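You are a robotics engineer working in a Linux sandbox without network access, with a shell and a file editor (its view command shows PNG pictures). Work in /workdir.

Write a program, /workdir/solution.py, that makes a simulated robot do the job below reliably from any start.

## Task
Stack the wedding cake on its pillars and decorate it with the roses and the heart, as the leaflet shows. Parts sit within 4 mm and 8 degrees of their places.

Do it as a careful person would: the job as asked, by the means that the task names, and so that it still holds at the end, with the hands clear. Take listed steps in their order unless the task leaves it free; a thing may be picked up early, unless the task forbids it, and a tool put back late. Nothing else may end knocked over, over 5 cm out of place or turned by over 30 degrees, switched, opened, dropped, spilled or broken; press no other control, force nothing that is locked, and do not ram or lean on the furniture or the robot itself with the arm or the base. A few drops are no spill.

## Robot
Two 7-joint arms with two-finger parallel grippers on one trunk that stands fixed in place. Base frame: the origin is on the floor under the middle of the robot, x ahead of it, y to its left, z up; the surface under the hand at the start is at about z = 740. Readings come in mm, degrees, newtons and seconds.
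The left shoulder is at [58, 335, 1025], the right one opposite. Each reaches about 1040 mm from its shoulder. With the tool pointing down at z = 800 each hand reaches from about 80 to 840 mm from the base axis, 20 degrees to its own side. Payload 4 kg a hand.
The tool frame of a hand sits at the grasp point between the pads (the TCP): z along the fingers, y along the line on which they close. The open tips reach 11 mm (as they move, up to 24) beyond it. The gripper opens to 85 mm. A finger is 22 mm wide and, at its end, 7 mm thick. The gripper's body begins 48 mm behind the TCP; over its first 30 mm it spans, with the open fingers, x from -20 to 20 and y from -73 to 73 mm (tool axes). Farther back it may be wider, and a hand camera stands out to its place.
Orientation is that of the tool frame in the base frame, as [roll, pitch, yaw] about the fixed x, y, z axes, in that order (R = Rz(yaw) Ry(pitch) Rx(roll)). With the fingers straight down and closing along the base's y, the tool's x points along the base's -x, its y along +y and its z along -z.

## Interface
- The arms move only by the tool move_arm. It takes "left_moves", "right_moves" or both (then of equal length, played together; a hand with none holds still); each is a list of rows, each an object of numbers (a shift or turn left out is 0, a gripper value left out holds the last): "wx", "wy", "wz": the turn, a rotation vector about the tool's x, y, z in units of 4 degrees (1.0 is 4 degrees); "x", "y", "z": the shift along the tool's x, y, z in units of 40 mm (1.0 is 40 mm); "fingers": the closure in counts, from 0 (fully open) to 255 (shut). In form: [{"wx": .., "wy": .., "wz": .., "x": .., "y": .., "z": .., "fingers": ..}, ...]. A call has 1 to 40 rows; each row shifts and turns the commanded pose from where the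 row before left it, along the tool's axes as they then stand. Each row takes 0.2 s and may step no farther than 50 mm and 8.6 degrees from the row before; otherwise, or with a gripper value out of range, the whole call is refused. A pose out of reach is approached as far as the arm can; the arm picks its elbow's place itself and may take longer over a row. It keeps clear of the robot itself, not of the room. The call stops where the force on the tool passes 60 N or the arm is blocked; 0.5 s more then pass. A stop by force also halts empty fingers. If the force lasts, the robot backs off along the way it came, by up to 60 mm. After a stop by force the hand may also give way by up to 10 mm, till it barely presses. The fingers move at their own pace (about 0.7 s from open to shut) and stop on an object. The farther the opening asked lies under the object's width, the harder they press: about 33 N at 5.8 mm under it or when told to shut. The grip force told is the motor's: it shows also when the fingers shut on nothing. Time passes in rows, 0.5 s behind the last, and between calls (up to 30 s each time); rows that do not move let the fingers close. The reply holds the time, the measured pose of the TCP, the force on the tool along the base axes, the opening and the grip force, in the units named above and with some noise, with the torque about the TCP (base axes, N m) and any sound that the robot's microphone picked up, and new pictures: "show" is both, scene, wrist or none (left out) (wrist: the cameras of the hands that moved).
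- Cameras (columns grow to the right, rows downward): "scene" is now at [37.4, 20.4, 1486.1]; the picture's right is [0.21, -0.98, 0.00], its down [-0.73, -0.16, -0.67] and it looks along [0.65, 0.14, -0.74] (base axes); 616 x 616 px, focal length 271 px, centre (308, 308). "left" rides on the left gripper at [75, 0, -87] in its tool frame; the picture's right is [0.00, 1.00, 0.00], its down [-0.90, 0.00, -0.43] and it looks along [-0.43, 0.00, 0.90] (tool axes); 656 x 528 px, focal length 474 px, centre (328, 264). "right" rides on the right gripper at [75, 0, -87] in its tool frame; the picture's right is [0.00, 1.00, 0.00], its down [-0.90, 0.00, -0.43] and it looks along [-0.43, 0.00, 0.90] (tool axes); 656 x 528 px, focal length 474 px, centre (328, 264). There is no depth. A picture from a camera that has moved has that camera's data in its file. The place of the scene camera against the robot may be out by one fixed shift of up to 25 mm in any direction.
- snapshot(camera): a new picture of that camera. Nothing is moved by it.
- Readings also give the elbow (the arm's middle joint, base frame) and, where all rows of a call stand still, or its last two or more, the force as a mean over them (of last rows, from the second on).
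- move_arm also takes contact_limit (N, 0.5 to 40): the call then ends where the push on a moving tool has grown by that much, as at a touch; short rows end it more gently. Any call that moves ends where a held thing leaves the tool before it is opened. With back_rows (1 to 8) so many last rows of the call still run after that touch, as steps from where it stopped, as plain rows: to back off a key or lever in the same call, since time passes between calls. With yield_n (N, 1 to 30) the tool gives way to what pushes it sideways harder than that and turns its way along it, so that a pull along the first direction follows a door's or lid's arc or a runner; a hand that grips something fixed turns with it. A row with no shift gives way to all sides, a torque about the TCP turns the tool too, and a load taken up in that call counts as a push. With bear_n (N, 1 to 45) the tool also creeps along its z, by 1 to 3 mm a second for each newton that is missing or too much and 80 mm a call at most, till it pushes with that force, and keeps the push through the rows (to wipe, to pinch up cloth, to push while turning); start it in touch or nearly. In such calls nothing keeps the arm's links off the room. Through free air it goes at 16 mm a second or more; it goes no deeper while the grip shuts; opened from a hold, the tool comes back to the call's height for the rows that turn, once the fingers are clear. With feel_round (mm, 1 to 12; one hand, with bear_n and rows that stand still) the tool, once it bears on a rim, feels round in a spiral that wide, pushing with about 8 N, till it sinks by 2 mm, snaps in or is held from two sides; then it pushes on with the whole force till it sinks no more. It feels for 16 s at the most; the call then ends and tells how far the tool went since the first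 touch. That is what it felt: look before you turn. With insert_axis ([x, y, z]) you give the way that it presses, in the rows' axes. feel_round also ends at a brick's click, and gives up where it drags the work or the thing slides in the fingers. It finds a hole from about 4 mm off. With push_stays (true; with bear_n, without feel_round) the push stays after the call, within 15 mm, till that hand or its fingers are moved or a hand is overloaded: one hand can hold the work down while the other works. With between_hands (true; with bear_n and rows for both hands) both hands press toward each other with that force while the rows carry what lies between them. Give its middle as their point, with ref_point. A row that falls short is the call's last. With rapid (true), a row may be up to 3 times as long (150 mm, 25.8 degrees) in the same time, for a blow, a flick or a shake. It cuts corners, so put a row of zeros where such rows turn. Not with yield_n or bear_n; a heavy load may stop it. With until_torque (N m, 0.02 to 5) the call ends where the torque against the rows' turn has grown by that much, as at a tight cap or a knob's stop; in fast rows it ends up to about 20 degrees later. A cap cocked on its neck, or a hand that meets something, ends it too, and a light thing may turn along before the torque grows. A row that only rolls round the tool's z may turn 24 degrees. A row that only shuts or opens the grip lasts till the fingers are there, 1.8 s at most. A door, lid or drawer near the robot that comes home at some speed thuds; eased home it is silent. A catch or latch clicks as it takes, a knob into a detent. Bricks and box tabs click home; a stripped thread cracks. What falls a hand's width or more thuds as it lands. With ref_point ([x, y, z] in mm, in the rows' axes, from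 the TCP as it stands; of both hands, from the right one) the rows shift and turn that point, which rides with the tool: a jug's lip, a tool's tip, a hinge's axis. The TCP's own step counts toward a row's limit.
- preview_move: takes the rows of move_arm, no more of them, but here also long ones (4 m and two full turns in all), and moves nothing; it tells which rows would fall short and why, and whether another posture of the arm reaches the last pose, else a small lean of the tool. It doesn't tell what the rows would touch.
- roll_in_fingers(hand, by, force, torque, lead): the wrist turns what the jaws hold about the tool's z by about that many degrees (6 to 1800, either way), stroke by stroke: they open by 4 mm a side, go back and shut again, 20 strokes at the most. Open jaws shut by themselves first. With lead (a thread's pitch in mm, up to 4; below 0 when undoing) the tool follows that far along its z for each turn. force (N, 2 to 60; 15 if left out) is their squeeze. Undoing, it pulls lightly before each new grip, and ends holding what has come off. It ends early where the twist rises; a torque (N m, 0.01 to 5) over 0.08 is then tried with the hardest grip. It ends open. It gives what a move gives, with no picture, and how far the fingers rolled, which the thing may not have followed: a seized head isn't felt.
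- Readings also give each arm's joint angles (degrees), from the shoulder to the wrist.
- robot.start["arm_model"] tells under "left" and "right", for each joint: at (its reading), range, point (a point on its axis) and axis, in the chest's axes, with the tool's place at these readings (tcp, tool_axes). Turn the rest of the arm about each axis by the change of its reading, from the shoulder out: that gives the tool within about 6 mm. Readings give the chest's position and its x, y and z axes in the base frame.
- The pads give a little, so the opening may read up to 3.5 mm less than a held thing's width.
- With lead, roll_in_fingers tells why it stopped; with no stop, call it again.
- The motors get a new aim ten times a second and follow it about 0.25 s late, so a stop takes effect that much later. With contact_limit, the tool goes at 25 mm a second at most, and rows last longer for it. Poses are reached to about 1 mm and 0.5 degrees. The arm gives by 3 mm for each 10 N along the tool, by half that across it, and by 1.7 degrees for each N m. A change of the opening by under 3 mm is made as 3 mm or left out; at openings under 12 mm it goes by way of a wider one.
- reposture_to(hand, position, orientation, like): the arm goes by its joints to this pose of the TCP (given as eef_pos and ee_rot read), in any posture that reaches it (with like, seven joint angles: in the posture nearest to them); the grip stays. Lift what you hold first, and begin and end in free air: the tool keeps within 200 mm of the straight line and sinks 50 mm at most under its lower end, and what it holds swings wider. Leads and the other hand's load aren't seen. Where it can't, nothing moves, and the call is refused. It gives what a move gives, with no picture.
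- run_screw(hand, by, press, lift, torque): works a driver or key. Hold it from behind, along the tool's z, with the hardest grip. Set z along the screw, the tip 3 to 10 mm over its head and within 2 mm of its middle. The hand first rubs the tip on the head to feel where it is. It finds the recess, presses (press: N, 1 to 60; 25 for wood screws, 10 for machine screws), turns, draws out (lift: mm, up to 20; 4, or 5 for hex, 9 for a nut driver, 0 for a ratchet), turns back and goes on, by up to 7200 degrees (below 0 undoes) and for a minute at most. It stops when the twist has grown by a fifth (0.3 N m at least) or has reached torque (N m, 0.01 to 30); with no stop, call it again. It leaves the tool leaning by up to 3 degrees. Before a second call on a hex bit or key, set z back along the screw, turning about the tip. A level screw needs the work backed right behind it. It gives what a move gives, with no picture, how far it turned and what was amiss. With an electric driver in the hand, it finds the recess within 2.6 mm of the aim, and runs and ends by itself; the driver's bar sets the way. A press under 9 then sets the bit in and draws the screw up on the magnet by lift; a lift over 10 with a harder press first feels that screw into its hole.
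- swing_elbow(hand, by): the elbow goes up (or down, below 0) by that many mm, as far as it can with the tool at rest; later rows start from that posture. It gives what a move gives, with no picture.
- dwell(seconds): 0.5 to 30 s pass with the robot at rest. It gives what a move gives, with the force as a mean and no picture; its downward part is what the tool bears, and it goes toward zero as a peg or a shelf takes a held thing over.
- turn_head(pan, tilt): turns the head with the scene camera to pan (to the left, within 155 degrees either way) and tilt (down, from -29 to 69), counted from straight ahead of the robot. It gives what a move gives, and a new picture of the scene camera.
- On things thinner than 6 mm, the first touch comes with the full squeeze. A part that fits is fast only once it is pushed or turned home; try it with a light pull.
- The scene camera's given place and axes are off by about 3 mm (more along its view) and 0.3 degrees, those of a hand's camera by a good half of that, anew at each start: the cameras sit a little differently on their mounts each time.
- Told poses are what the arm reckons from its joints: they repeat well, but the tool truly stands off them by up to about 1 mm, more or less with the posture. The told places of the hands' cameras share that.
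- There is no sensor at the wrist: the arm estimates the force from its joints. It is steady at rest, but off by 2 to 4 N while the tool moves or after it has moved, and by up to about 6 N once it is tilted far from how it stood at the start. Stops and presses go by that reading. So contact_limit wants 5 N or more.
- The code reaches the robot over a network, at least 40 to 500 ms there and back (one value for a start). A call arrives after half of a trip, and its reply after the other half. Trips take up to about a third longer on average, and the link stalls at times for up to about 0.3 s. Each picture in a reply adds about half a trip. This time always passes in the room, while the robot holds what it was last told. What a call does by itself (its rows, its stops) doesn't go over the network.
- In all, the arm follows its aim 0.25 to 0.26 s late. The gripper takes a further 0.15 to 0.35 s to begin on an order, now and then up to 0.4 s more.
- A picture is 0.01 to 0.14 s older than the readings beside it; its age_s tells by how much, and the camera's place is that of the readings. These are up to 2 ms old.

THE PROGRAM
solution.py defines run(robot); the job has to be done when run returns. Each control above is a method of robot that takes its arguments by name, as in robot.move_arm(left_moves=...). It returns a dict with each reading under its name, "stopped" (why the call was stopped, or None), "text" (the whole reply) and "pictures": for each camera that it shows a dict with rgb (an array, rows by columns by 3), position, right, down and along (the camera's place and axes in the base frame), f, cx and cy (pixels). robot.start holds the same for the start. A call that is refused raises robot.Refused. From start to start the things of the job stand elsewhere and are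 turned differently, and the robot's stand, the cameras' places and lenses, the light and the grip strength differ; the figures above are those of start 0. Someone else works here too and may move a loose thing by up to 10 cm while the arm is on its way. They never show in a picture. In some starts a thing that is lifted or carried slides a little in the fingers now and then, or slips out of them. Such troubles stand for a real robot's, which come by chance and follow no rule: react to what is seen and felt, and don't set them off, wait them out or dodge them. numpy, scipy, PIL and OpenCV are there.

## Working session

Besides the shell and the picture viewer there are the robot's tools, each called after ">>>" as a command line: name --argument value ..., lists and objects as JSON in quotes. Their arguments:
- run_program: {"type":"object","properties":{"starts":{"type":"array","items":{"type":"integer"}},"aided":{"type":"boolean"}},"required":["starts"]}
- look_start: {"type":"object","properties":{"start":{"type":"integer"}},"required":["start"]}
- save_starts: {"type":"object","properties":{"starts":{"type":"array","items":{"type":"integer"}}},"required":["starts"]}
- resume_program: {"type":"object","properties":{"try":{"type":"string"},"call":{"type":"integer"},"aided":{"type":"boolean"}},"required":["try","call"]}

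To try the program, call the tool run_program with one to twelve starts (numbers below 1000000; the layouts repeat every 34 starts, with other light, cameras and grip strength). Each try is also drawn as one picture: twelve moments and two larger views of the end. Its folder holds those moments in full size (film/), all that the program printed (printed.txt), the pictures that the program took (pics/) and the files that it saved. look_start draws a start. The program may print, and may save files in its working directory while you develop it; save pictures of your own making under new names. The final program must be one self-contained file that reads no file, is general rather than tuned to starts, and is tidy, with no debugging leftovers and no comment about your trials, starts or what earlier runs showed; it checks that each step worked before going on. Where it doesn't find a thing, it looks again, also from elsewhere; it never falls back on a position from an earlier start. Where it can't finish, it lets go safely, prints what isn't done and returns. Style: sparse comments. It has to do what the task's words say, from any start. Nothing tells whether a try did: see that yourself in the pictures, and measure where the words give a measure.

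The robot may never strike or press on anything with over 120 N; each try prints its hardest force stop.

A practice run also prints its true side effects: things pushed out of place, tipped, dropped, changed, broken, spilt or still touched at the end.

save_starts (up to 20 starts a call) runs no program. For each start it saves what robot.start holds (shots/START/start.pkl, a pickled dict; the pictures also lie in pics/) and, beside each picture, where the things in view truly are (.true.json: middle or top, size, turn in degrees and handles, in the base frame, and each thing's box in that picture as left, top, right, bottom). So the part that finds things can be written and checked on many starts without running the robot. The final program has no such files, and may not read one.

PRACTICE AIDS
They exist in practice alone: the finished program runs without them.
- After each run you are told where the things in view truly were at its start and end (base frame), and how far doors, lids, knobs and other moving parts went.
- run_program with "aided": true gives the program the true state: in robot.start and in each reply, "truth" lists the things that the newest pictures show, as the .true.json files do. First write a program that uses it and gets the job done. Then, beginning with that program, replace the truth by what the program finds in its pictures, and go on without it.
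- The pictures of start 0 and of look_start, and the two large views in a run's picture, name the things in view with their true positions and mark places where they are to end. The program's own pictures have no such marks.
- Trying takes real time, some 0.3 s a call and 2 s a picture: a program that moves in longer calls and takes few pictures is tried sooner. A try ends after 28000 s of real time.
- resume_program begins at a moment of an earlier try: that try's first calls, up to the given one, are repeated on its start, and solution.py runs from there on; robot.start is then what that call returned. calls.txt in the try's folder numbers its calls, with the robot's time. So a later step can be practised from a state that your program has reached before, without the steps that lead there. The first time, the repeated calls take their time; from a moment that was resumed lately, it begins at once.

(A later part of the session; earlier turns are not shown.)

```bash
cd /workdir; sed -n 1,420p dev/src/d_job.py
```

```text
# The job

TRIES = 7
PARKED = {"right": Pose([330, -450, 1100], DOWN), "left": Pose([450, 480, 1130], leaning(35, 0))}
SEARCH = [np.array([x, y, TABLE + 50]) for x, y in
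          ((530, -70), (560, 420), (680, 400), (600, 180), (440, 420), (440, 150), (640, -100), (720, 100), (620, 520))]
# Columns that stand for the kit to the left of the work.
KEEP_OUT = [(x, y, 45, TABLE + top) for x in range(550, 780, 40) for y, top in ((660, 45), (695, 125))]
SMALL_GRIPS = [Pose([-0.5, 0, 41], leaning(0, lean)) for lean in (8, 20)]
SMALL_WIDTH = 45


def viewpoint(target, heading, lean, distance):
    """The tool's pose from which the camera sees the target clear of the fingers."""
    R = leaning(heading, lean)
    return Pose(target - R @ (CAMERA_AT + CAMERA_AXES @ [0, -0.14, 0.99] * distance), R)


def pusher(centre, heading, gap=0):
    """The left hand upright behind the middle tier's plate, its fingers 56 apart."""
    return upright(centre, heading) @ Pose([76.6 + gap, 0, 3 + fingertip(56)], DOWN)


def beneath(place):
    """Where the lifters are clear of the middle tier's plate."""
    return place.p - (4 if place.p[2] > TABLE + 5 else 0) * UP


@dataclass
class Hold:
    """The tool's pose on what it holds, points on that thing's outside, and the hole that it came from."""
    tool: Pose
    points: np.ndarray
    home: Site = None
    crosswise: bool = False


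class Job:
    def __init__(self, robot):
        self.arms, self.troubles = Arms(robot), (Trouble, robot.Refused)
        self.rack, self.bottom, self.middle, self.small = self.stands = make_stands()
        self.mount = Pose(CAMERA_AT, CAMERA_AXES)
        self.cast = colour_cast(robot.start["pictures"]["left"])
        self.hold, self.failures, self.chance = None, 0, np.random.default_rng(0)

    def steps(self):
        return [("finding the tiers and the rack", lambda: self.persist(self.survey)),
                ("the large rose", lambda: self.fill(self.bottom, LARGE_ROSE)),
                ("the small roses", lambda: self.fill(self.bottom, ROSE)),
                ("the long pillars", lambda: self.fill(self.bottom, LONG_PILLAR)),
                ("the middle tier", lambda: self.persist(self.stack, self.middle, self.bottom, self.bring_middle)),
                ("the short pillars", lambda: self.fill(self.middle, SHORT_PILLAR)),
                ("the small tier", lambda: self.persist(self.stack, self.small, self.middle, self.bring_small)),
                ("the heart", lambda: self.fill(self.small, HEART))]

    def persist(self, step, *arguments):
        """Tries a step till it works, each time anew from the parking places."""
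        for self.failures in range(TRIES):
            try:
                return step(*arguments)
            except self.troubles as trouble:
                if self.failures == TRIES - 1:
                    raise
                print(f"Trying again: {trouble}.")
                self.withdraw()

    def choose(self, options, lack):
        """The best of these scored options; the more often the step has failed, the more the choice varies."""
        if not options:
            raise Trouble(lack)
        return max(options, key=lambda option: option[0] + self.chance.normal(0, 0.6 * self.failures))[1]

    # Getting about

    def known(self, but=None):
        return [stand for stand in self.stands if stand.place and stand is not but]

    def columns(self, but=None, table=True):
        found = [column for stand in self.known(but) for column in stand.columns()]
        return np.array(found + KEEP_OUT + [(0, 0, 5000, TABLE if table else 0)])

    def follow(self, goal, hand, opening=None, step=45, carried=None):
        """Goes by the shortest free route that the arm can follow, and says whether there was one."""
        widths = {round(self.arms.width(hand)), round(opening or self.arms.width(hand))}
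        load = [self.hold.tool.inverse().at(self.hold.points)] if self.hold and hand == "left" else []
        points, columns = np.vstack([*map(hand_points, widths), *load]), self.columns(carried)
        free = (stops for margin, stops in product((22, 7), routes(self.arms.pose(hand), goal))
                if is_free(stops, points, columns, hand, margin))
        for stops in islice(free, 6):
            if self.arms.can_follow(stops, hand):
                stopped = self.arms.play({hand: through(stops, step)}, opening)
                if stopped or self.arms.pose(hand).distance(goal) > 8:
                    raise Trouble(f"the {hand} hand did not get there ({stopped})")
                return True
        return False

    def travel(self, goal, hand="left", opening=None):
        """Goes to the goal, if need be by way of the parking place, to turn the wrist or change the posture."""
        for _ in range(4):
            swing = winding(goal) - winding(self.arms.pose()) if hand == "left" else 0
            if abs(swing) < 130 and self.follow(goal, hand, opening):
                return
            stop = PARKED[hand]
            if hand == "left":
                stop = Pose(stop.p, leaning(facing(stop.p) + winding(goal) - swing + np.clip(swing / 2, -120, 120), 0))
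            if not self.follow(stop, hand) and self.arms.pose(hand).p[2] < 1160:
                break
            self.arms.reposture(stop, hand)
        raise Trouble(f"there is no free way for the {hand} hand")

    def withdraw(self):
        """Raises the hands off the work and parks them."""
        away = [hand for hand, parked in PARKED.items() if self.arms.pose(hand).distance(parked) > 8]
        for hand in away:
            self.arms.shift(np.clip(1170 - self.arms.pose(hand).p[2], 0, 90) * UP, 15, hand)
        for hand in away:
            with suppress(*self.troubles):
                self.travel(PARKED[hand], hand)
                self.arms.reposture(PARKED[hand], hand)

    # Looking

    def look(self):
        return View(self.arms.picture(), self.mount, self.cast)

    def look_at(self, target, distance, lean=10, aside=5):
        poses = [viewpoint(target, facing(target) + aside + turned, lean + more, distance)
                 for turned, more in product(range(0, 100, 20), range(0, 50, 4))]
        self.travel(max(poses, key=lambda pose: (min(spare_reach(pose), 20), not cramped(pose))))
        return self.look()

    def update(self, stand, views, slack=0.5):
        """Corrects the stand's place from these views and returns the marks that they show."""
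        others = [other for other in self.known(stand) if other.level == stand.level and other.radius > stand.radius]
        place, matches = identify(views, stand, stand.place, others)
        if matches:
            firm = slack < 1 and stand.place is not None and place.near(stand.place)
            stand.place = refine(matches, stand.place if firm else place, stand.level, slack, firm)
        return matches

    def confirm(self, stand, view):
        """Corrects the stand's place from a close view, which has to show it about where it was."""
        before = stand.place
        if not self.update(stand, [view]) or not stand.place.near(before):
            raise Trouble(f"the {stand.name} is not where it was")

    def inspect(self, stand):
        views = (self.look_at(stand.top(), 200 + stand.radius, 15, aside) for aside in (5, 30, 55))
        return stand.place is not None and any(len(self.update(stand, [view])) >= 2 for view in views)

    def locate(self, stand):
        """Looks closely at the stand, and searches for it if it is not where it was."""
        if self.inspect(stand):
            return
        if stand.place and self.update(stand, [self.look_at(stand.top(), 380)]) and self.inspect(stand):
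            return
        last_seen = stand.place
        for spot in SEARCH if stand.level == TABLE else []:
            stand.place = None
            view = self.look_at(spot, 400)
            for missing in self.stands:
                if missing.place is None:
                    self.update(missing, [view])
            if self.inspect(stand):
                return
        stand.place = last_seen
        raise Trouble(f"the {stand.name} is not to be seen")

    def calibrate(self):
        """Finds how the hand camera sits on its mount."""
        for spot in SEARCH:
            mount, misfit = fit_mount(self.look())
            if misfit < 0.8 and np.linalg.norm(mount.p - CAMERA_AT) < 6:
                self.mount = mount
                return
            self.look_at(spot, 400)
        raise Trouble("the camera does not see the fingers clearly")

    def survey(self):
        for hand, parked in PARKED.items():
            self.arms.reposture(parked, hand)
        self.calibrate()
        self.update(self.bottom, [View(self.arms.robot.start["pictures"]["left"], self.mount, self.cast)])
        for stand in self.stands:
            self.locate(stand)

    # Roses, pillars and the heart

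    def best_hold(self, stand, sites, tools):
        """The roomiest way to hold a part at one of the sites: site, heading and the tool's pose on the part."""
        found = []
        for site in sites:
            kind, hole = site.kind, stand.hole(site)
            columns = np.vstack([self.columns(stand), *stand.columns(body=False, without=site)])
            asides = [stand.place.yaw - facing(hole)] if kind is HEART else range(3, 70, 6)
            for aside, (rank, tool) in product(asides, enumerate(tools)):
                pose = upright(hole, facing(hole) + aside) @ tool
                room = clearance(pose.at(hand_points(kind.opening)), columns)
                reach = spare_reach(pose.moved((kind.height + 20) * UP))
                if room > 1.5 and reach > 0:
                    score = min(room, 10) + min(reach, 40) / 5 - abs(aside - 12) / 25 - 1.5 * rank
                    found.append((score, (site, facing(hole) + aside, tool)))
        return self.choose(found, f"there is no room for the hand at the {stand.name}")

    def holding(self, kind):
        return -4 < self.arms.width() - kind.width < 6

    def look_at_held(self):
        """Takes a picture, and from it how the part now sits in the fingers."""
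        kind, view = self.hold.home.kind, self.look()
        if not self.holding(kind):
            raise Trouble(f"the {kind.name} has left the fingers")
        self.hold.tool = fit_hold(view, kind, self.hold.tool)
        return view

    def take(self, kind):
        """Draws a part from the rack."""
        def gripping(up):
            return upright(rack.hole(site) + up * UP, heading) @ tool

        rack, arms = self.rack, self.arms
        self.locate(rack)
        sites = [site for site in rack.sites if site.kind is kind and site.filled]
        site, heading, tool = self.best_hold(rack, sites, [kind.tool(*grip) for grip in kind.grips])
        self.travel(gripping(kind.height + 15), opening=kind.opening)
        before = rack.place
        if self.update(rack, [self.look()]) and not rack.place.near(before):
            raise Trouble("the rack is not where it was")
        if arms.lower(gripping(4), 12, contact_limit=7) or arms.lower(gripping(0), 4, contact_limit=7):
            raise Trouble(f"the hand met something on its way to the {kind.name}")
        arms.grip(kind.width - 6)
        pose = arms.pose()
        self.hold, site.filled = Hold(tool, kind.points(), site), False
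        if abs(arms.width() - kind.width) > 3:
            arms.grip(kind.opening)
            raise Trouble(f"the fingers did not close on the {kind.name}")
        if arms.shift((kind.spike + 8) * UP, 8):
            raise Trouble(f"the {kind.name} did not come out of the rack")
        self.travel(pose.moved((kind.spike + 70) * UP - 30 * ahead(heading)))
        before = rack.place
        if self.update(rack, [self.look()]) and rack.place.near(before):
            held = upright(rack.hole(site), heading).inverse() @ pose
            self.hold.tool = Pose(held.p * [1, 0, 1], leaning(0, np.degrees(np.arcsin(held.R[0, 2]))))
        self.look_at_held()

    def insert(self, stand, site):
        """Sets the held part into the hole and lets go."""
        def placing(up, back=0, aside=0):
            return upright(stand.hole(site), heading) @ Pose([-back, aside, up]) @ self.hold.tool

        kind, arms = site.kind, self.arms
        _, heading, _ = self.best_hold(stand, [site], [self.hold.tool])
        self.travel(placing(kind.spike + 55, 90, 25 if kind is HEART else 0))
        if not self.update(stand, [self.look_at_held()]):
            self.locate(stand)
            raise Trouble(f"the {stand.name} is not where it was")
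        for back in (0, 0, 2, -2):
            tool = self.hold.tool
            self.travel(placing(kind.spike + 20))
            self.confirm(stand, self.look_at_held())
            tip = tool.inverse().at([0, 0, -kind.spike])
            if self.hold.tool is not tool:
                continue
            for up, step in ((kind.spike + 3, 5), (kind.spike - 5, 1.5), (1.5, 4)):
                if arms.lower(placing(up, back), step, tip, contact_limit=6):
                    break
            height = arms.pose().p[2] - placing(0).p[2]
            if height < kind.spike - 10 and not hole_shows(self.look(), stand.hole(site), kind.hole):
                break
            arms.shift((kind.spike + 20 - height) * UP, 8)
        else:
            raise Trouble(f"the {kind.name} does not go into its hole")
        arms.grip(kind.opening)
        site.filled = True
        arms.go(placing(kind.height + 15), 12)
        if not standing(self.look(), stand, site):
            raise Trouble(f"the {kind.name} is not seen in its hole")
        self.hold = None

    def fill_site(self, stand, site):
        if self.hold and not self.holding(site.kind):
            self.trace(stand, site)
        if not site.filled:
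            if not self.hold:
                self.take(site.kind)
            if self.hold.crosswise:
                self.regrip(site.kind)
            self.insert(stand, site)

    def fill(self, stand, kind):
        sites = [site for site in stand.sites if site.kind is kind]
        for site in sorted(sites, key=lambda site: -np.linalg.norm((stand.hole(site) - SHOULDER["left"])[:2])):
            self.persist(self.fill_site, stand, site)

    # A part that has left the fingers

    def trace(self, stand, site):
        """Looks for the part in its hole and where it came from, or else all over the table, and picks it up."""
        kind, found = site.kind, []
        for owner, hole in ((stand, site), (self.rack, self.hold.home)):
            self.locate(owner)
            target = owner.hole(hole) + kind.height / 2 * UP
            views = (self.look_at(target, 220, 30, aside) for aside in (5, 25, 45))
            hole.filled = sum(standing(view, owner, hole) for view in views) > 1
            if hole.filled:
                self.hold = None
                return
        self.arms.grip(OPEN)
        for spot in grid([340, 540, 720], [-120, 160, 440], [TABLE + 50]):
            with suppress(*self.troubles):
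                found += sightings(self.look_at(spot, 360, -20, 5 + self.failures % 3 * 45), kind, self.columns())
        for trial in distinct(found)[:4]:
            if part := self.examine(kind, trial):
                return self.pick_up(kind, part)
        raise Trouble(f"the {kind.name} is lost")

    def examine(self, kind, trial):
        """The pose of the fallen part, if close views from several sides show it near the trial."""
        point, columns, views = trial[:3], self.columns(), []
        around = [viewpoint(point, facing(point) + aside, lean, distance)
                  for aside, (lean, distance) in product(range(10, 300, 20), ((-8, 210), (-22, 300)))]
        for pose in around:
            sight = np.linspace(pose.at(CAMERA_AT), point + 25 * UP, 30)
            if (spare_reach(pose) > 10 and not cramped(pose) and clearance(sight, columns) > 0
                    and all(abs(wrap(pose.yaw - view.tool.yaw)) > 55 for view in views) and len(views) < 4):
                with suppress(*self.troubles):
                    if clearance(pose.at(hand_points(OPEN)), columns) > 15:
                        self.travel(pose)
                        views.append(self.look())
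        found = [(score, other) for view in views for score, other in sightings(view, kind, columns)
                 if np.linalg.norm(other[:3] - point) < 30]
        trials = [other for _, other in sorted(found, key=lambda sighting: -sighting[0])[:4]]
        score, trial = max((fit_lying(views, kind, other) for other in trials), key=lambda fit: fit[0], default=(0, 0))
        if len(views) > 1 and score > 0.52:
            return settled(lying(kind, trial), kind, columns)

    def pick_up(self, kind, part):
        """Takes a part that lies, if there is room with a grip that serves to set it in, or else crosswise."""
        arms, columns, options = self.arms, self.columns(), []
        opening = kind.width + 7.5
        points = np.vstack([hand_points(opening), hand_points(kind.width)])
        for (tool, depth, crosswise), spin in product(kind.lying_grips(), [0] if kind is HEART else range(0, 360, 15)):
            pose = part @ upright([0, 0, 0], spin) @ tool
            if (pose.R[2, 2] < -0.4 and 5 < winding(pose) < 305 and not cramped(pose)
                    and spare_reach(pose.moved(70 * UP)) > 5 and clearance(pose.at(points), columns) > 0.8):
                room = clearance(pose.at(points), columns[:-1] - [0, 0, 0, 6])
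                score = depth / 2 + min(room, 7) - 4 * crosswise - 12 * abs(pose.R[2, 1]) - pose.R[2, 2]
                options.append((score, (pose, tool, crosswise)))
        pose, tool, crosswise = self.choose(options, f"there is no room for the hand at the fallen {kind.name}")
        self.travel(pose.moved(60 * UP), opening=opening)
        if arms.lower(pose.moved(6 * UP), 8, contact_limit=7) or arms.lower(pose, 2, contact_limit=6):
            raise Trouble(f"the hand met something on its way to the fallen {kind.name}")
        arms.grip(kind.width - 6)
        self.hold = Hold(tool, kind.points(), self.hold.home, crosswise)
        if not self.holding(kind):
            arms.grip(opening)
            raise Trouble(f"the fingers did not close on the fallen {kind.name}")
        arms.shift(70 * UP, 10)

    def lay_down(self, kind):
        """Lays the held part on the open table, turned so that it can be taken well, and returns it as a trial."""
        columns, options = self.columns(table=False), []
        for spot, aside in product(grid([380, 430], range(0, 500, 50), [TABLE + kind.lying_height]), (70, 100)):
            trial = np.r_[spot, facing(spot) + aside, 90]
            poses = [lying(kind, trial) @ tool for tool in (self.hold.tool, kind.tool(*kind.grips[1]))]
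            if all(5 < winding(pose) < 305 and spare_reach(pose) > 15 and not cramped(pose) for pose in poses):
                room = min(clearance(pose.at(hand_points(OPEN)), columns) for pose in poses)
                options.append((min(room, 90) / 10 - self.arms.pose().distance(poses[0]) / 300, (trial, poses[0])))
        trial, pose = self.choose(options, f"there is no room to lay the {kind.name} down")
        self.travel(pose.moved(40 * UP))
        self.arms.lower(pose.moved(1.5 * UP), 4, contact_limit=6)
        self.arms.grip(kind.width + 8)
        self.arms.shift(60 * UP, 10)
        return trial

    def regrip(self, kind):
        trial = self.lay_down(kind)
        self.arms.grip(OPEN)
        if part := self.examine(kind, trial):
            self.pick_up(kind, part)
        if not part or self.hold.crosswise:
            raise Trouble(f"the {kind.name} is not yet held so that it can be set in")

    # The tiers

    def seated(self, tier, seat):
        """Looks from two sides whether a tier that was set on its pillars sits there."""
        views = [self.look_at(tier.top(), 200, lean, aside) for lean, aside in ((30, 50), (25, 5))]
        if len(self.update(tier, views, slack=6)) < 4 and not self.inspect(tier):
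            tier.place, tier.level = None, TABLE
            return False
        if tier.place.distance(seat) > 3.2 or tier.place.tilt > 2.5 or abs(wrap(tier.place.yaw - seat.yaw)) > 6:
            return False
        tier.place = upright([*tier.place.p[:2], seat.p[2]], tier.place.yaw)
        return True

    def stack(self, tier, base, bring):
        if self.hold or tier.level == TABLE or not self.seated(tier, base.seat()):
            bring()
            tier.place, tier.level = base.seat(), base.seat().p[2]
            if not self.seated(tier, base.seat()):
                raise Trouble(f"the {tier.name} does not sit on its pillars")

    def lifting_room(self, centre, across):
        """How well both hands fit at the middle tier if it stands there; below zero they do not."""
        columns, spare = self.columns(self.middle, table=False), []
        for gap, up in ((0, 0), (15, 0), (30, 80)):
            for hand, pose in Lifters(centre + up * UP, across, gap).poses().items():
                spare += [spare_reach(pose, hand) - 12, clearance(pose.at(hand_points(OPEN)), columns) - 10]
        return min(spare)

    def lifting_line(self, start, goal):
        """The best direction from the right hand to the left for carrying the tier between these places."""
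        swing = wrap(goal.yaw - start.yaw)
        options = []
        for across in range(65, 116, 5):
            room = min(self.lifting_room(start.p, across), self.lifting_room(goal.p, across + swing))
            if room > 0 and 65 <= across + swing <= 115:
```

```bash
cd /workdir; sed -n 420,620p dev/src/d_job.py; cat dev/src/z_dev.py
```

```text
            if room > 0 and 65 <= across + swing <= 115:
                options.append((min(room, 25) - abs(across + swing / 2 - 88) / 3, across))
        return self.choose(options, "") if options else None

    def push_middle(self):
        """Draws the middle tier toward the robot, to where there is room for both hands."""
        tier, arms = self.middle, self.arms
        centre, columns = tier.place.p, self.columns(tier, table=False)
        options = []
        for aside, length in product(range(3, 75, 6), range(30, 300, 15)):
            heading = facing(centre) + aside
            goal = centre - length * ahead(heading)
            if goal[0] < 370 or heading < facing(goal) + 2:
                continue
            start = pusher(centre, heading, 6)
            way = np.linspace(centre, goal, 12)
            room = min(clearance(start.at(hand_points(56)), columns), clearance(way, columns) - PLATE,
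                       spare_reach(start.moved(80 * UP)))
            ease = min(self.lifting_room(goal, across) for across in (75, 100)) if room > 3 else 0
            if ease > 0:
                options.append((min(room, 15) + min(ease, 20) / 2 - length / 20, (heading, length)))
        heading, length = self.choose(options, "there is no way to draw the middle tier into the open")
        self.travel(pusher(centre, heading, 6).moved(80 * UP), opening=56)
        for up in (52, 0):
            self.confirm(tier, self.look())
            if arms.lower(pusher(tier.place.p, heading, 6).moved(up * UP), 4, contact_limit=7):
                raise Trouble("the hand met something behind the middle tier")
        tier.place = tier.place.moved(-length * ahead(heading))
        arms.go(pusher(tier.place.p, heading), 6)
        arms.go(pusher(tier.place.p, heading, 8), 8)
        arms.shift(80 * UP, 20)

    def reach_under_middle(self, across):
        tier, arms = self.middle, self.arms
        hands = Lifters(tier.place.p + 80 * UP, across, 30)
        for hand, pose in hands.poses().items():
            self.travel(pose, hand, OPEN)
        if tier.level == TABLE:
            self.confirm(tier, self.look())
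        for up, gap in ((58, 26), (38, 22), (20, 17), (4, 12)):
            stopped = hands.move(arms, beneath(tier.place) + up * UP, gap, 4, contact_limit=7)
            if stopped or not in_place(self.look(), tier):
                hands.move(arms, hands.centre + 10 * UP, gap + 8, 6)
                raise Trouble("the middle tier is not where it was")
        hands.centre = beneath(tier.place)
        for hand, pose in hands.poses().items():
            arms.lower(pose, 3, (0, -OPEN / 2, 11), hand)
        return hands

    def carry_middle(self, goal, across):
        """Lifts the tier between both hands and sets it down at the goal, or back if something is amiss."""
        def over(place):
            return hands.move(arms, [*place.p[:2], top], -1, 12, across + wrap(place.yaw - start.yaw))

        def carried():
            view = self.look()
            roses = [site for site in self.bottom.sites if site.kind is ROSE]
            on_cake = hands.centre[2] > TABLE + 100 and np.linalg.norm((hands.centre - self.bottom.place.p)[:2]) < 10
            return (has_ribbon(view, tier, Pose(hands.centre))
                    and (not on_cake or any(standing(view, self.bottom, site) for site in roses)))

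        tier, arms = self.middle, self.arms
        hands = self.reach_under_middle(across)
        start = tier.place
        top = max(start.p[2], goal.p[2]) + 22
        hands.move(arms, hands.centre, -1, 2)
        hands.move(arms, start.p + 12 * UP, -1, 2)
        arrived = not over(start) and carried() and not over(goal) and carried()
        if not arrived:
            over(start)
        tier.place = goal if arrived else start
        hands.move(arms, tier.place.p + 10 * UP, -1, 4 if arrived else 12)
        hands.move(arms, beneath(tier.place), -1, 2, **{} if arrived else {"contact_limit": 8})
        hands.move(arms, hands.centre, 17, 3)
        if not arrived:
            raise Trouble("the middle tier was not carried to its place")
        self.withdraw()

    def bring_middle(self):
        tier = self.middle
        for _ in range(4):
            for stand in (self.bottom, self.small, tier) if tier.level == TABLE else ():
                self.locate(stand)
            seat = self.bottom.seat()
            turned = upright(tier.place.p, seat.yaw)
            if across := self.lifting_line(tier.place, seat):
                return self.carry_middle(seat, across)
            if abs(wrap(seat.yaw - tier.place.yaw)) > 8 and (across := self.lifting_line(tier.place, turned)):
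                self.carry_middle(turned, across)
            else:
                self.push_middle()
        raise Trouble("there is no room for both hands at the middle tier")

    def small_hold(self, seat):
        """The roomiest way to take the small tier, such that the wrist can also set it down: heading and grip."""
        tier, options = self.small, []
        swing = wrap(seat.yaw - tier.place.yaw)
        columns = self.columns(tier, table=False) if tier.level == TABLE else np.array(KEEP_OUT)
        right, left = sorted((facing(tier.place.p), facing(seat.p) - swing))
        for heading, (rank, grip) in product(np.arange(left + 6, right + 315, 8), enumerate(SMALL_GRIPS)):
            at_seat = upright(seat.p + 30 * UP, heading + swing) @ grip
            poses = [upright(tier.place.p, heading) @ Pose([-back, 0, up]) @ grip
                     for back, up in ((0, 0), (30, 0), (60, 70), (0, 60))]
            room = min(clearance(np.vstack([pose.at(hand_points(OPEN)) for pose in poses]), columns),
                       *(spare_reach(pose) - 5 for pose in [*poses, at_seat]))
            if room > 3:
                options.append((min(room, 15) - min(heading - left, 80) / 10 - 3 * rank, (heading, grip)))
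        return self.choose(options, "there is no room for the hand at the small tier")

    def take_small(self, heading, grip):
        """Takes the small tier with a squeeze too light to mark it."""
        def gripping(back, up):
            return upright(tier.place.p, heading) @ Pose([-back, 0, up]) @ grip

        tier, arms = self.small, self.arms
        self.travel(gripping(60, 70), opening=OPEN)
        for back, up in ((50, 52), (42, 34), (36, 17), (30, 0), (4, 0), (0, 0)):
            if up > 20 and tier.level == TABLE:
                self.confirm(tier, self.look())
            elif back and not in_place(self.look(), tier):
                raise Trouble("the small tier is not where it was")
            if arms.lower(gripping(back, up), 4, contact_limit=7):
                raise Trouble("the hand met something on its way to the small tier")
        arms.grip(SMALL_WIDTH)
        arms.wait(1)
        self.hold = Hold(tier.place.inverse() @ arms.pose(), np.vstack([ring(41, 0, 16), ring(41, 14, 16)]))
        arms.shift(24 * UP, 4)

    def small_hangs_straight(self):
        """Finds from its ribbon whether the held tier has slid; if so, its hole has to agree."""
        view, tier = self.look(), self.small
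        slid = ribbon_shift(view, tier, view.tool @ self.hold.tool.inverse())
        if slid < -18 and self.arms.squeeze() < 1.5:
            self.hold, tier.place = None, self.middle.seat()
            tier.level = tier.place.p[2]
            raise Trouble("the small tier has left the fingers")
        if abs(slid) > 3:
            tool = self.hold.tool.moved(-slid * UP)
            if not hole_shows(view, (view.tool @ tool.inverse()).at(tier.height * UP), HEART.hole):
                return False
            self.hold.tool = tool
        return True

    def carry_small(self, place, back=0):
        pose = place @ self.hold.tool
        return self.follow(pose.moved(30 * UP + back * ahead(pose.yaw)), "left", step=20, carried=self.small)

    def set_small_down(self, place):
        arms, pose = self.arms, place @ self.hold.tool
        arms.lower(pose.moved(12 * UP), 5)
        arms.lower(pose.moved(0.5 * UP), 2)
        arms.grip(OPEN)
        self.hold = None
        arms.shift(50 * UP + 15 * ahead(pose.yaw), 10)

    def bring_small(self):
        tier = self.small
        if not self.hold:
            for stand in (self.middle, tier) if tier.level == TABLE else ():
                self.locate(stand)
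            self.take_small(*self.small_hold(self.middle.seat()))
        seat = self.middle.seat()
        if (self.small_hangs_straight() and self.carry_small(seat, 45) and in_place(self.look(), self.middle)
                and self.carry_small(seat) and self.small_hangs_straight()):
            return self.set_small_down(seat)
        if self.carry_small(tier.place):
            self.set_small_down(tier.place)
        raise Trouble("the small tier was not carried to its place")

    # The end

    def leave(self):
        """Returns what is still in the fingers to the rack, or lays it on the table, and parks the hands."""
        self.withdraw()
        if self.hold and self.hold.home and self.holding(self.hold.home.kind):
            with suppress(*self.troubles):
                self.insert(self.rack, self.hold.home)
            self.withdraw()
        if self.hold and (not self.hold.home or self.holding(self.hold.home.kind)):
            columns = self.columns(table=False)
            spot = max(grid([400], range(0, 400, 50), [TABLE]), key=lambda spot: clearance(spot[None], columns))
            with suppress(*self.troubles):
                self.travel(upright(spot + 70 * UP, facing(spot) + 10) @ self.hold.tool)
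                self.arms.shift(-70 * UP, 3, contact_limit=6)
                self.arms.grip(OPEN)
            self.hold = None
            self.withdraw()


def run(robot):
    job = Job(robot)
    steps = job.steps()
    for k, (_, step) in enumerate(steps):
        try:
            step()
        except job.troubles as trouble:
            print(f"Stopped: {trouble}. Not done: {', '.join(name for name, _ in steps[k:])}.")
            break
    job.leave()


# ---- development hooks ----
import pickle, time, traceback
np.set_printoptions(precision=1, suppress=True, linewidth=200)
_D = dict(n=0, pic=0, truth=[], log=[], last={}, job=None, tag='')
_LOG = open('dev.txt', 'w')
_NAME = {"bottom tier": "bottom cake tier", "middle tier": "middle cake tier", "small tier": "small cake tier"}


def _say(*a):
    print('[c%d t%.0f]' % (_D['n'], _D.get('t', 0)), *a, flush=True, file=_LOG)


class _Proxy:
    def __init__(s, robot):
        s._r, s.start, s.Refused = robot, robot.start, robot.Refused

    def __getattr__(s, name):
        def call(**kw):
            r = getattr(s._r, name)(**kw)
            _D['n'] += 1
            _D['t'] = r.get('t', _D.get('t', 0))
            if r.get('truth'): _D['truth'] = r['truth']
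            if r.get('pictures'):
                _D['pic'] += 1
            if name == 'preview_move' and 'short' in r['text']: _say('preview:', r['text'][:200])
            if r.get('stopped'): _say('STOP', r['stopped'][:110], 'F', r.get('left_force'), 'w', r.get('left_grip_width'))
            for k in r:
                if 'sound' in k.lower() or 'hear' in k.lower(): _say('SOUND', k, r[k])
            _D['log'].append(dict(n=_D['n'], pic=_D['pic'], name=name, tag=_D['tag'], kw={k: v for k, v in kw.items() if 'moves' not in k},
                                  reply={k: v for k, v in r.items() if k not in ('pictures', 'text')},
                                  cam={c: {a: b for a, b in p.items() if a != 'rgb'} for c, p in (r.get('pictures') or {}).items()},
                                  mount=(_D['job'].mount.p, _D['job'].mount.R) if _D['job'] else None))
            return r
        return call


def _wrap(cls, name, after=None, before=None):
    f = getattr(cls, name)
    def g(self, *a, **k):
        if before: before(self, *a, **k)
        r = f(self, *a, **k)
        if after: after(self, r, *a, **k)
        return r
    setattr(cls, name, g)


def _after_update(job, m, stand, views, slack=0.5):
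    err = ''
    for t in _D['truth']:
        if t['name'] == _NAME.get(stand.name) and stand.place is not None:
            err = 'err %s yaw %.1f' % (stand.place.p - [*t['centre'][:2], t['foot_top_z'][0]], wrap(stand.place.yaw - t['yaw'] - 90))
    if stand.name == 'rack' and stand.place is not None:
        e = [np.array(stand.hole(s)[:2]) - t['centre'][:2] for s in stand.sites if s.filled for t in _D['truth']
             if np.hypot(*(stand.hole(s)[:2] - t['centre'][:2])) < 12 and t['foot_top_z'][0] < 762]
        if e: err = 'err %s' % np.mean(e, 0)
    _say(' upd', stand.name, ''.join(x.mark.look[0] for x in m), None if stand.place is None else '%s %.1f' % (stand.place.p, stand.place.yaw), err, ('tilt %.1f' % stand.place.tilt) if slack > 2 and m else '')


def _after_look(job, view):
    _D['log'][-1]['extra'] = dict(columns=job.columns(), trial=_D.get('trial'), cast=job.cast)
    tool = view.tool
    for t in _D['truth']:
        c = tool.inverse().at(t['centre'])
        if np.linalg.norm(c) < (110 if 'middle' in t['name'] else 60 if 'heart' in t['name'] else 45) and ('carry' in _D['tag'] if 'middle' in t['name'] else job.hold or 'small' in _D['tag']) and 'bottom' not in t['name']:
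            _say('   hand', t['name'], c, 'tilt', t['tilt'], 'yaw', t['yaw'], 'at', t['centre'], 'w', job.arms.width(), job.arms.state['left_gripper_force'])


def _tagger(name):
    def before(job, *a, **k):
        _D['tag'] = name + ' ' + ' '.join(getattr(x, 'name', '') or (('%d,%d' % (x.u, x.v)) if hasattr(x, 'u') else '') for x in a)
        _say('==', _D['tag'])
    return before


_wrap(Job, '__init__', lambda job, r, *a: _D.update(job=job))
_wrap(Job, 'update', _after_update)
_wrap(Job, 'look', _after_look)
for _n in ('take', 'insert', 'trace', 'push_middle', 'carry_middle', 'bring_small', 'seated'):
    _wrap(Job, _n, before=_tagger(_n))
_wrap(Job, 'calibrate', lambda job, r: _say('mount', job.mount.p - CAMERA_AT))
_TN = {'large rose': 'large sugar rose', 'rose': 'sugar rose', 'heart': 'heart topper'}


def _before_examine(job, kind, trial):
    _D['trial'], _D['tag'] = trial, 'examine ' + kind.name


def _after_examine(job, part, kind, trial):
    T = [(t['centre'], t['tilt'], t['yaw']) for t in _D['truth'] if t['name'] == _TN.get(kind.name, kind.name) and np.linalg.norm(t['centre'] - trial[:3]) < 45]
    c = part and part.at([0, 0, (kind.height - kind.spike) / 2])
    _say('EXAMINED', kind.name, trial, 'scores', _D.pop('fits', []), part and '%s tilt %.0f head %.0f' % (c, part.tilt, bearing(part.R[:, 2])), 'truth', T)
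    _D['trial'] = None


_fit_lying = fit_lying


def fit_lying(*a):
    r = _fit_lying(*a)
    _D.setdefault('fits', []).append(round(float(r[0]), 2))
    return r


_wrap(Job, 'examine', _after_examine, _before_examine)
_wrap(Job, 'pick_up', lambda job, r, *a: _say('PICKED crosswise', job.hold.crosswise, 'tool', job.hold.tool.p, 'w', job.arms.width()), _tagger('pick_up'))
_wrap(Job, 'lay_down', before=_tagger('lay_down'))
_run = run
_print = print


def print(*a, **k):
    if 'file' not in k: _say('PRINT', *a)
    _print(*a, **k)


_fit_hold = fit_hold


def fit_hold(view, kind, tool):
    new = _fit_hold(view, kind, tool)
    if new is not tool: _say('REFIT', kind.name, (tool @ new.inverse()).at([0, 0, -kind.spike]) + [0, 0, kind.spike], 'pitch', tool.turn_to(new))
    return new




_ribbon_shift = ribbon_shift


def ribbon_shift(*a):
    r = _ribbon_shift(*a)
    _say('   ribbon %.1f' % r)
    return r


_hole_shows = hole_shows


def hole_shows(*a):
    r = _hole_shows(*a)
    if r != ('small' in _D['tag'] and 'bring' in _D['tag']) and 'trace' not in _D['tag']: _say('HOLE SHOWS', r)
    return r


def run(robot):
    t0 = time.process_time()
    try:
        _run(_Proxy(robot))
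    except Exception:
        traceback.print_exc()
    print(_D['tag'])
    _say('cpu', time.process_time() - t0)
    pickle.dump(_D['log'], open('log.pkl', 'wb'))
```

```bash
cd /workdir; cat dev/mock.py; cat dev/e8.py; cat dev/exp.sh; cat dev/ed.py; ls shots; ls runs | tail -40
```

```text
import sys,json,glob,pickle,time
sys.path.insert(0,'/workdir/dev')
import numpy as np
import ik as IK
import vm
from vm import *
np.set_printoptions(precision=0,suppress=True,linewidth=200)
def layout(s):
    T={}
    for f in glob.glob(f'/workdir/shots/{s}/pics/*.true.json'):
        for t in json.load(open(f))['things']: T[t['name']]=t
    P=lambda n: upright([*T[n]['centre'][:2],740],T[n]['yaw']+90)
    r=P('large sugar rose')@Pose([26,-50,0])
    return {'bottom tier':P('bottom cake tier'),'middle tier':P('middle cake tier'),'small tier':P('small cake tier'),'rack':r}
class Refused(Exception): pass
class Mock:
    Refused=Refused
    def __init__(s,start,useik):
        s.start=pickle.load(open(f'/workdir/shots/{start}/start.pkl','rb')); s.st={k:v for k,v in s.start.items() if k!='pictures'}
        s.P={h:Pose(s.st[h+'_eef_pos'],turn('xyz',s.st[h+'_ee_rot'])) for h in('left','right')}
        s.q={h:np.array(s.st[h+'_joint angles']) for h in s.P}; s.n=0; s.rows=0; s.useik=useik; s.tag=''; s.worst={}
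    def rep(s):
        s.n+=1
        for h,p in s.P.items():
            s.st[h+'_eef_pos']=p.p; s.st[h+'_ee_rot']=Rotation.from_matrix(p.R).as_euler('xyz',degrees=True)
        return dict(s.st,stopped=None)
    def move_arm(s,**kw):
        for h in s.P:
            for r in kw.get(h+'_moves',[]):
                s.rows+=1
                d=np.array([r.get(k,0) for k in'xyz'])*40; w=np.array([r.get('w'+k,0) for k in 'xyz'])*4
                assert np.linalg.norm(d)<=50 and np.linalg.norm(w)<=8.6,(d,w)
                s.P[h]=s.P[h]@Pose(d,Rotation.from_rotvec(w,degrees=True).as_matrix())
                if 'fingers' in r:
                    w=OPEN-r['fingers']/255*OPEN; s.st[h+'_grip_width']=w+(6 if len(r)==1 and min(abs(k.width-6-w) for k in (ROSE,LARGE_ROSE,HEART,LONG_PILLAR,SHORT_PILLAR))<0.3 else 0); s.st[h+'_gripper_force']=20
            if s.useik and kw.get(h+'_moves'):
                s.q[h],e,m,_=IK.ik(h,s.P[h].p,s.P[h].R,s.q[h],40)
                if e>2 or m<1: s.worst[s.tag,h]=min(s.worst.get((s.tag,h),99),round(m-e,1)); s.worst.setdefault("q",s.q[h].round())
        return s.rep()
    def dwell(s,**k): return s.rep()
    def preview_move(s,**k): s.n+=1; return {}
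    def reposture_to(s,hand,position,orientation,like):
        s.P[hand]=Pose(position,turn('xyz',orientation))
        if s.useik: s.q[hand]=IK.ik(hand,s.P[hand].p,s.P[hand].R,like,40)[0]
        return s.rep()
vm.in_place=vm.has_ribbon=vm.standing=lambda *a:True
vm.hole_shows=vm.ribbon_shift=lambda *a:0
vm.fit_hold=lambda v,k,t:t
vm.View=lambda *a:None
class J(Job):
    def look(s): s.pics+=1; return None
    def update(s,stand,views,slack=.5):
        if stand.place is None: stand.place=s.L[stand.name]
        return [1]*6
    def calibrate(s): pass
    def small_hangs_straight(s): return True
    def persist(s,step,*a): return step(*a)
    def push_middle(s):
        a=s.middle.place.p; super().push_middle(); s.notes.append(f'push {a[:2]}->{s.middle.place.p[:2]}')
    def carry_middle(s,goal,across):
        s.notes.append(f'carry b{across} sw{wrap(goal.yaw-s.middle.place.yaw):.0f} z{goal.p[2]:.0f}'); super().carry_middle(goal,across)
    def withdraw(s):
        super().withdraw()
        for h in PARKED:
            if s.arms.pose(h).distance(PARKED[h])>1: s.notes.append('NOT PARKED '+h)
def displace(L,rng):
    R={'bottom tier':112,'middle tier':72,'small tier':41,'rack':150}
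    n=rng.choice(['middle tier','small tier'])
    while True:
        p=L[n].p+ahead(rng.uniform(0,360))*rng.uniform(40,100)
        if all(np.linalg.norm(p-L[o].p)>R[o]+R[n]+18 for o in L if o!=n) and p[0]+R[n]<820 and p[1]+R[n]<610: break
    L[n]=upright(p,L[n].yaw+rng.uniform(-10,10)); return f'{n[:3]}{p[:2]}'
if __name__=='__main__':
  useik='ik' in sys.argv; seeds=[int(a[1:]) for a in sys.argv[1:] if a[0]=='m']
  for st,seed in product([int(a) for a in sys.argv[1:] if a.isdigit()] or range(20),seeds or [None]):
    t0=time.process_time(); m=Mock(st,useik); j=J(m); j.L=layout(st); j.pics=0; j.notes=[]; steps=j.steps()
    if seed is not None:
        j.notes.append(displace(j.L,np.random.default_rng(seed*100+st))); steps=[steps[0],steps[4],steps[6]]
        for x in j.bottom.sites+j.rack.sites[:1]+j.rack.sites[2:6]+j.rack.sites[10:]: x.filled=not x.filled
    try:
        for name,step in steps: m.tag=name; step()
        j.leave(); res='ok'
    except Trouble as e:
        import traceback; res=f'FAIL {name}: {e} '+' '.join(f'{f.name}:{f.lineno}' for f in traceback.extract_tb(e.__traceback__)[2:])
    print(st,res,'calls',m.n,'rows',m.rows,'pics',j.pics,'cpu %.0f'%(time.process_time()-t0),'|','; '.join(j.notes),m.worst or '',flush=True)
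import numpy as np
from scipy.spatial.transform import Rotation
TURN, SHIFT, SEQ, N, LIFT = 0, (0, 0, 0), (45,), 20, 0
def closure(o): return int(round((85.3 - o) / 85.3 * 255))
def run(robot):
    R = Rotation.from_euler("xyz", robot.start["left_ee_rot"], degrees=True).as_matrix()
    up = R.T @ [0, 0, 1]
    fwd = np.cross([0, 1, 0], up); fwd *= -np.sign(fwd[0])
    def mv(v, **k): return dict(zip("xyz", map(float, np.array(v) / 40)), **k)
    def f(r): return "%.1f/%.1f%s" % (r["left_grip_width"], r["left_gripper_force"], "!" + r["stopped"].split()[3] if r["stopped"] else "")
    if TURN:
        n = int(np.ceil(abs(TURN) / 4))
        robot.move_arm(left_moves=[dict(zip(("wx", "wy", "wz"), map(float, up * TURN / n / 4)))] * n)
    if any(SHIFT):
        robot.move_arm(left_moves=[mv((SHIFT[0] * fwd + [0, SHIFT[1], 0] + SHIFT[2] * up) / 5)] * 5)
    for k in range(N):
        out = [f(robot.move_arm(left_moves=[{"fingers": closure(o)}])) for o in SEQ] + ["|"]
        if LIFT:
            out += [f(robot.move_arm(left_moves=[mv(up * LIFT / 3)] * 3))]
        out += [f(robot.move_arm(left_moves=[mv(up * 0.01), mv(up * -0.01)] * 6)) for _ in range(2)]
        if LIFT:
            out += [f(robot.move_arm(left_moves=[mv(up * -LIFT / 3)] * 3))]
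        r = robot.move_arm(left_moves=[{"fingers": 0}])
        t = [t for t in r.get("truth", []) if t["name"] == "small cake tier"]
        print(*out, *(("%.0f,%.0f" % tuple(t[0]["centre"][:2]), t[0]["yaw"]) if t else ()), end=" ;; " if k % 2 == 0 else "\n")
#!/bin/bash
# exp.sh file : dev build + experiment appended
cd /workdir/dev; ./build.sh dev >/dev/null; cat "$1" >> /workdir/solution.py; rm -rf /tmp/cnt; mkdir -p /tmp/cnt; python3 -c "import ast;ast.parse(open('/workdir/solution.py').read())"
class F:
    def __init__(s,n): s.p='/workdir/dev/src/'+n+'.py'; s.s=open(s.p).read()
    def __call__(s,a,b):
        assert s.s.count(a)==1,(s.s.count(a),a); s.s=s.s.replace(a,b); open(s.p,'w').write(s.s)
    def between(s,a,b,new):
        assert s.s.count(a)==1,(s.s.count(a),a); i=s.s.index(a); j=s.s.index(b,i+1) if b else len(s.s); s.s=s.s[:i]+new+s.s[j:]; open(s.p,'w').write(s.s)
A,B,C,D,Z=(F(n) for n in('a_model','b_vision','c_moving','d_job','z_dev'))
0
1
10
11
12
13
14
15
16
17
18
19
2
3
4
5
6
7
8
9
040_start2
040_start3
040_start4
041_start75
041_start76
041_start77
041_start78
041_start79
041_start80
041_start81
041_start82
042_start20
042_start21
042_start22
042_start23
042_start24
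042_start25
042_start26
043_start27
043_start28
043_start29
043_start30
043_start31
043_start32
043_start33
044_start30
045_start30
046_start30
047_start30
048_start30
049_start30
050_start30
051_start30
052_start30
053_start30
054_start30
055_start75
056_start30
057_start30
058_start30
```

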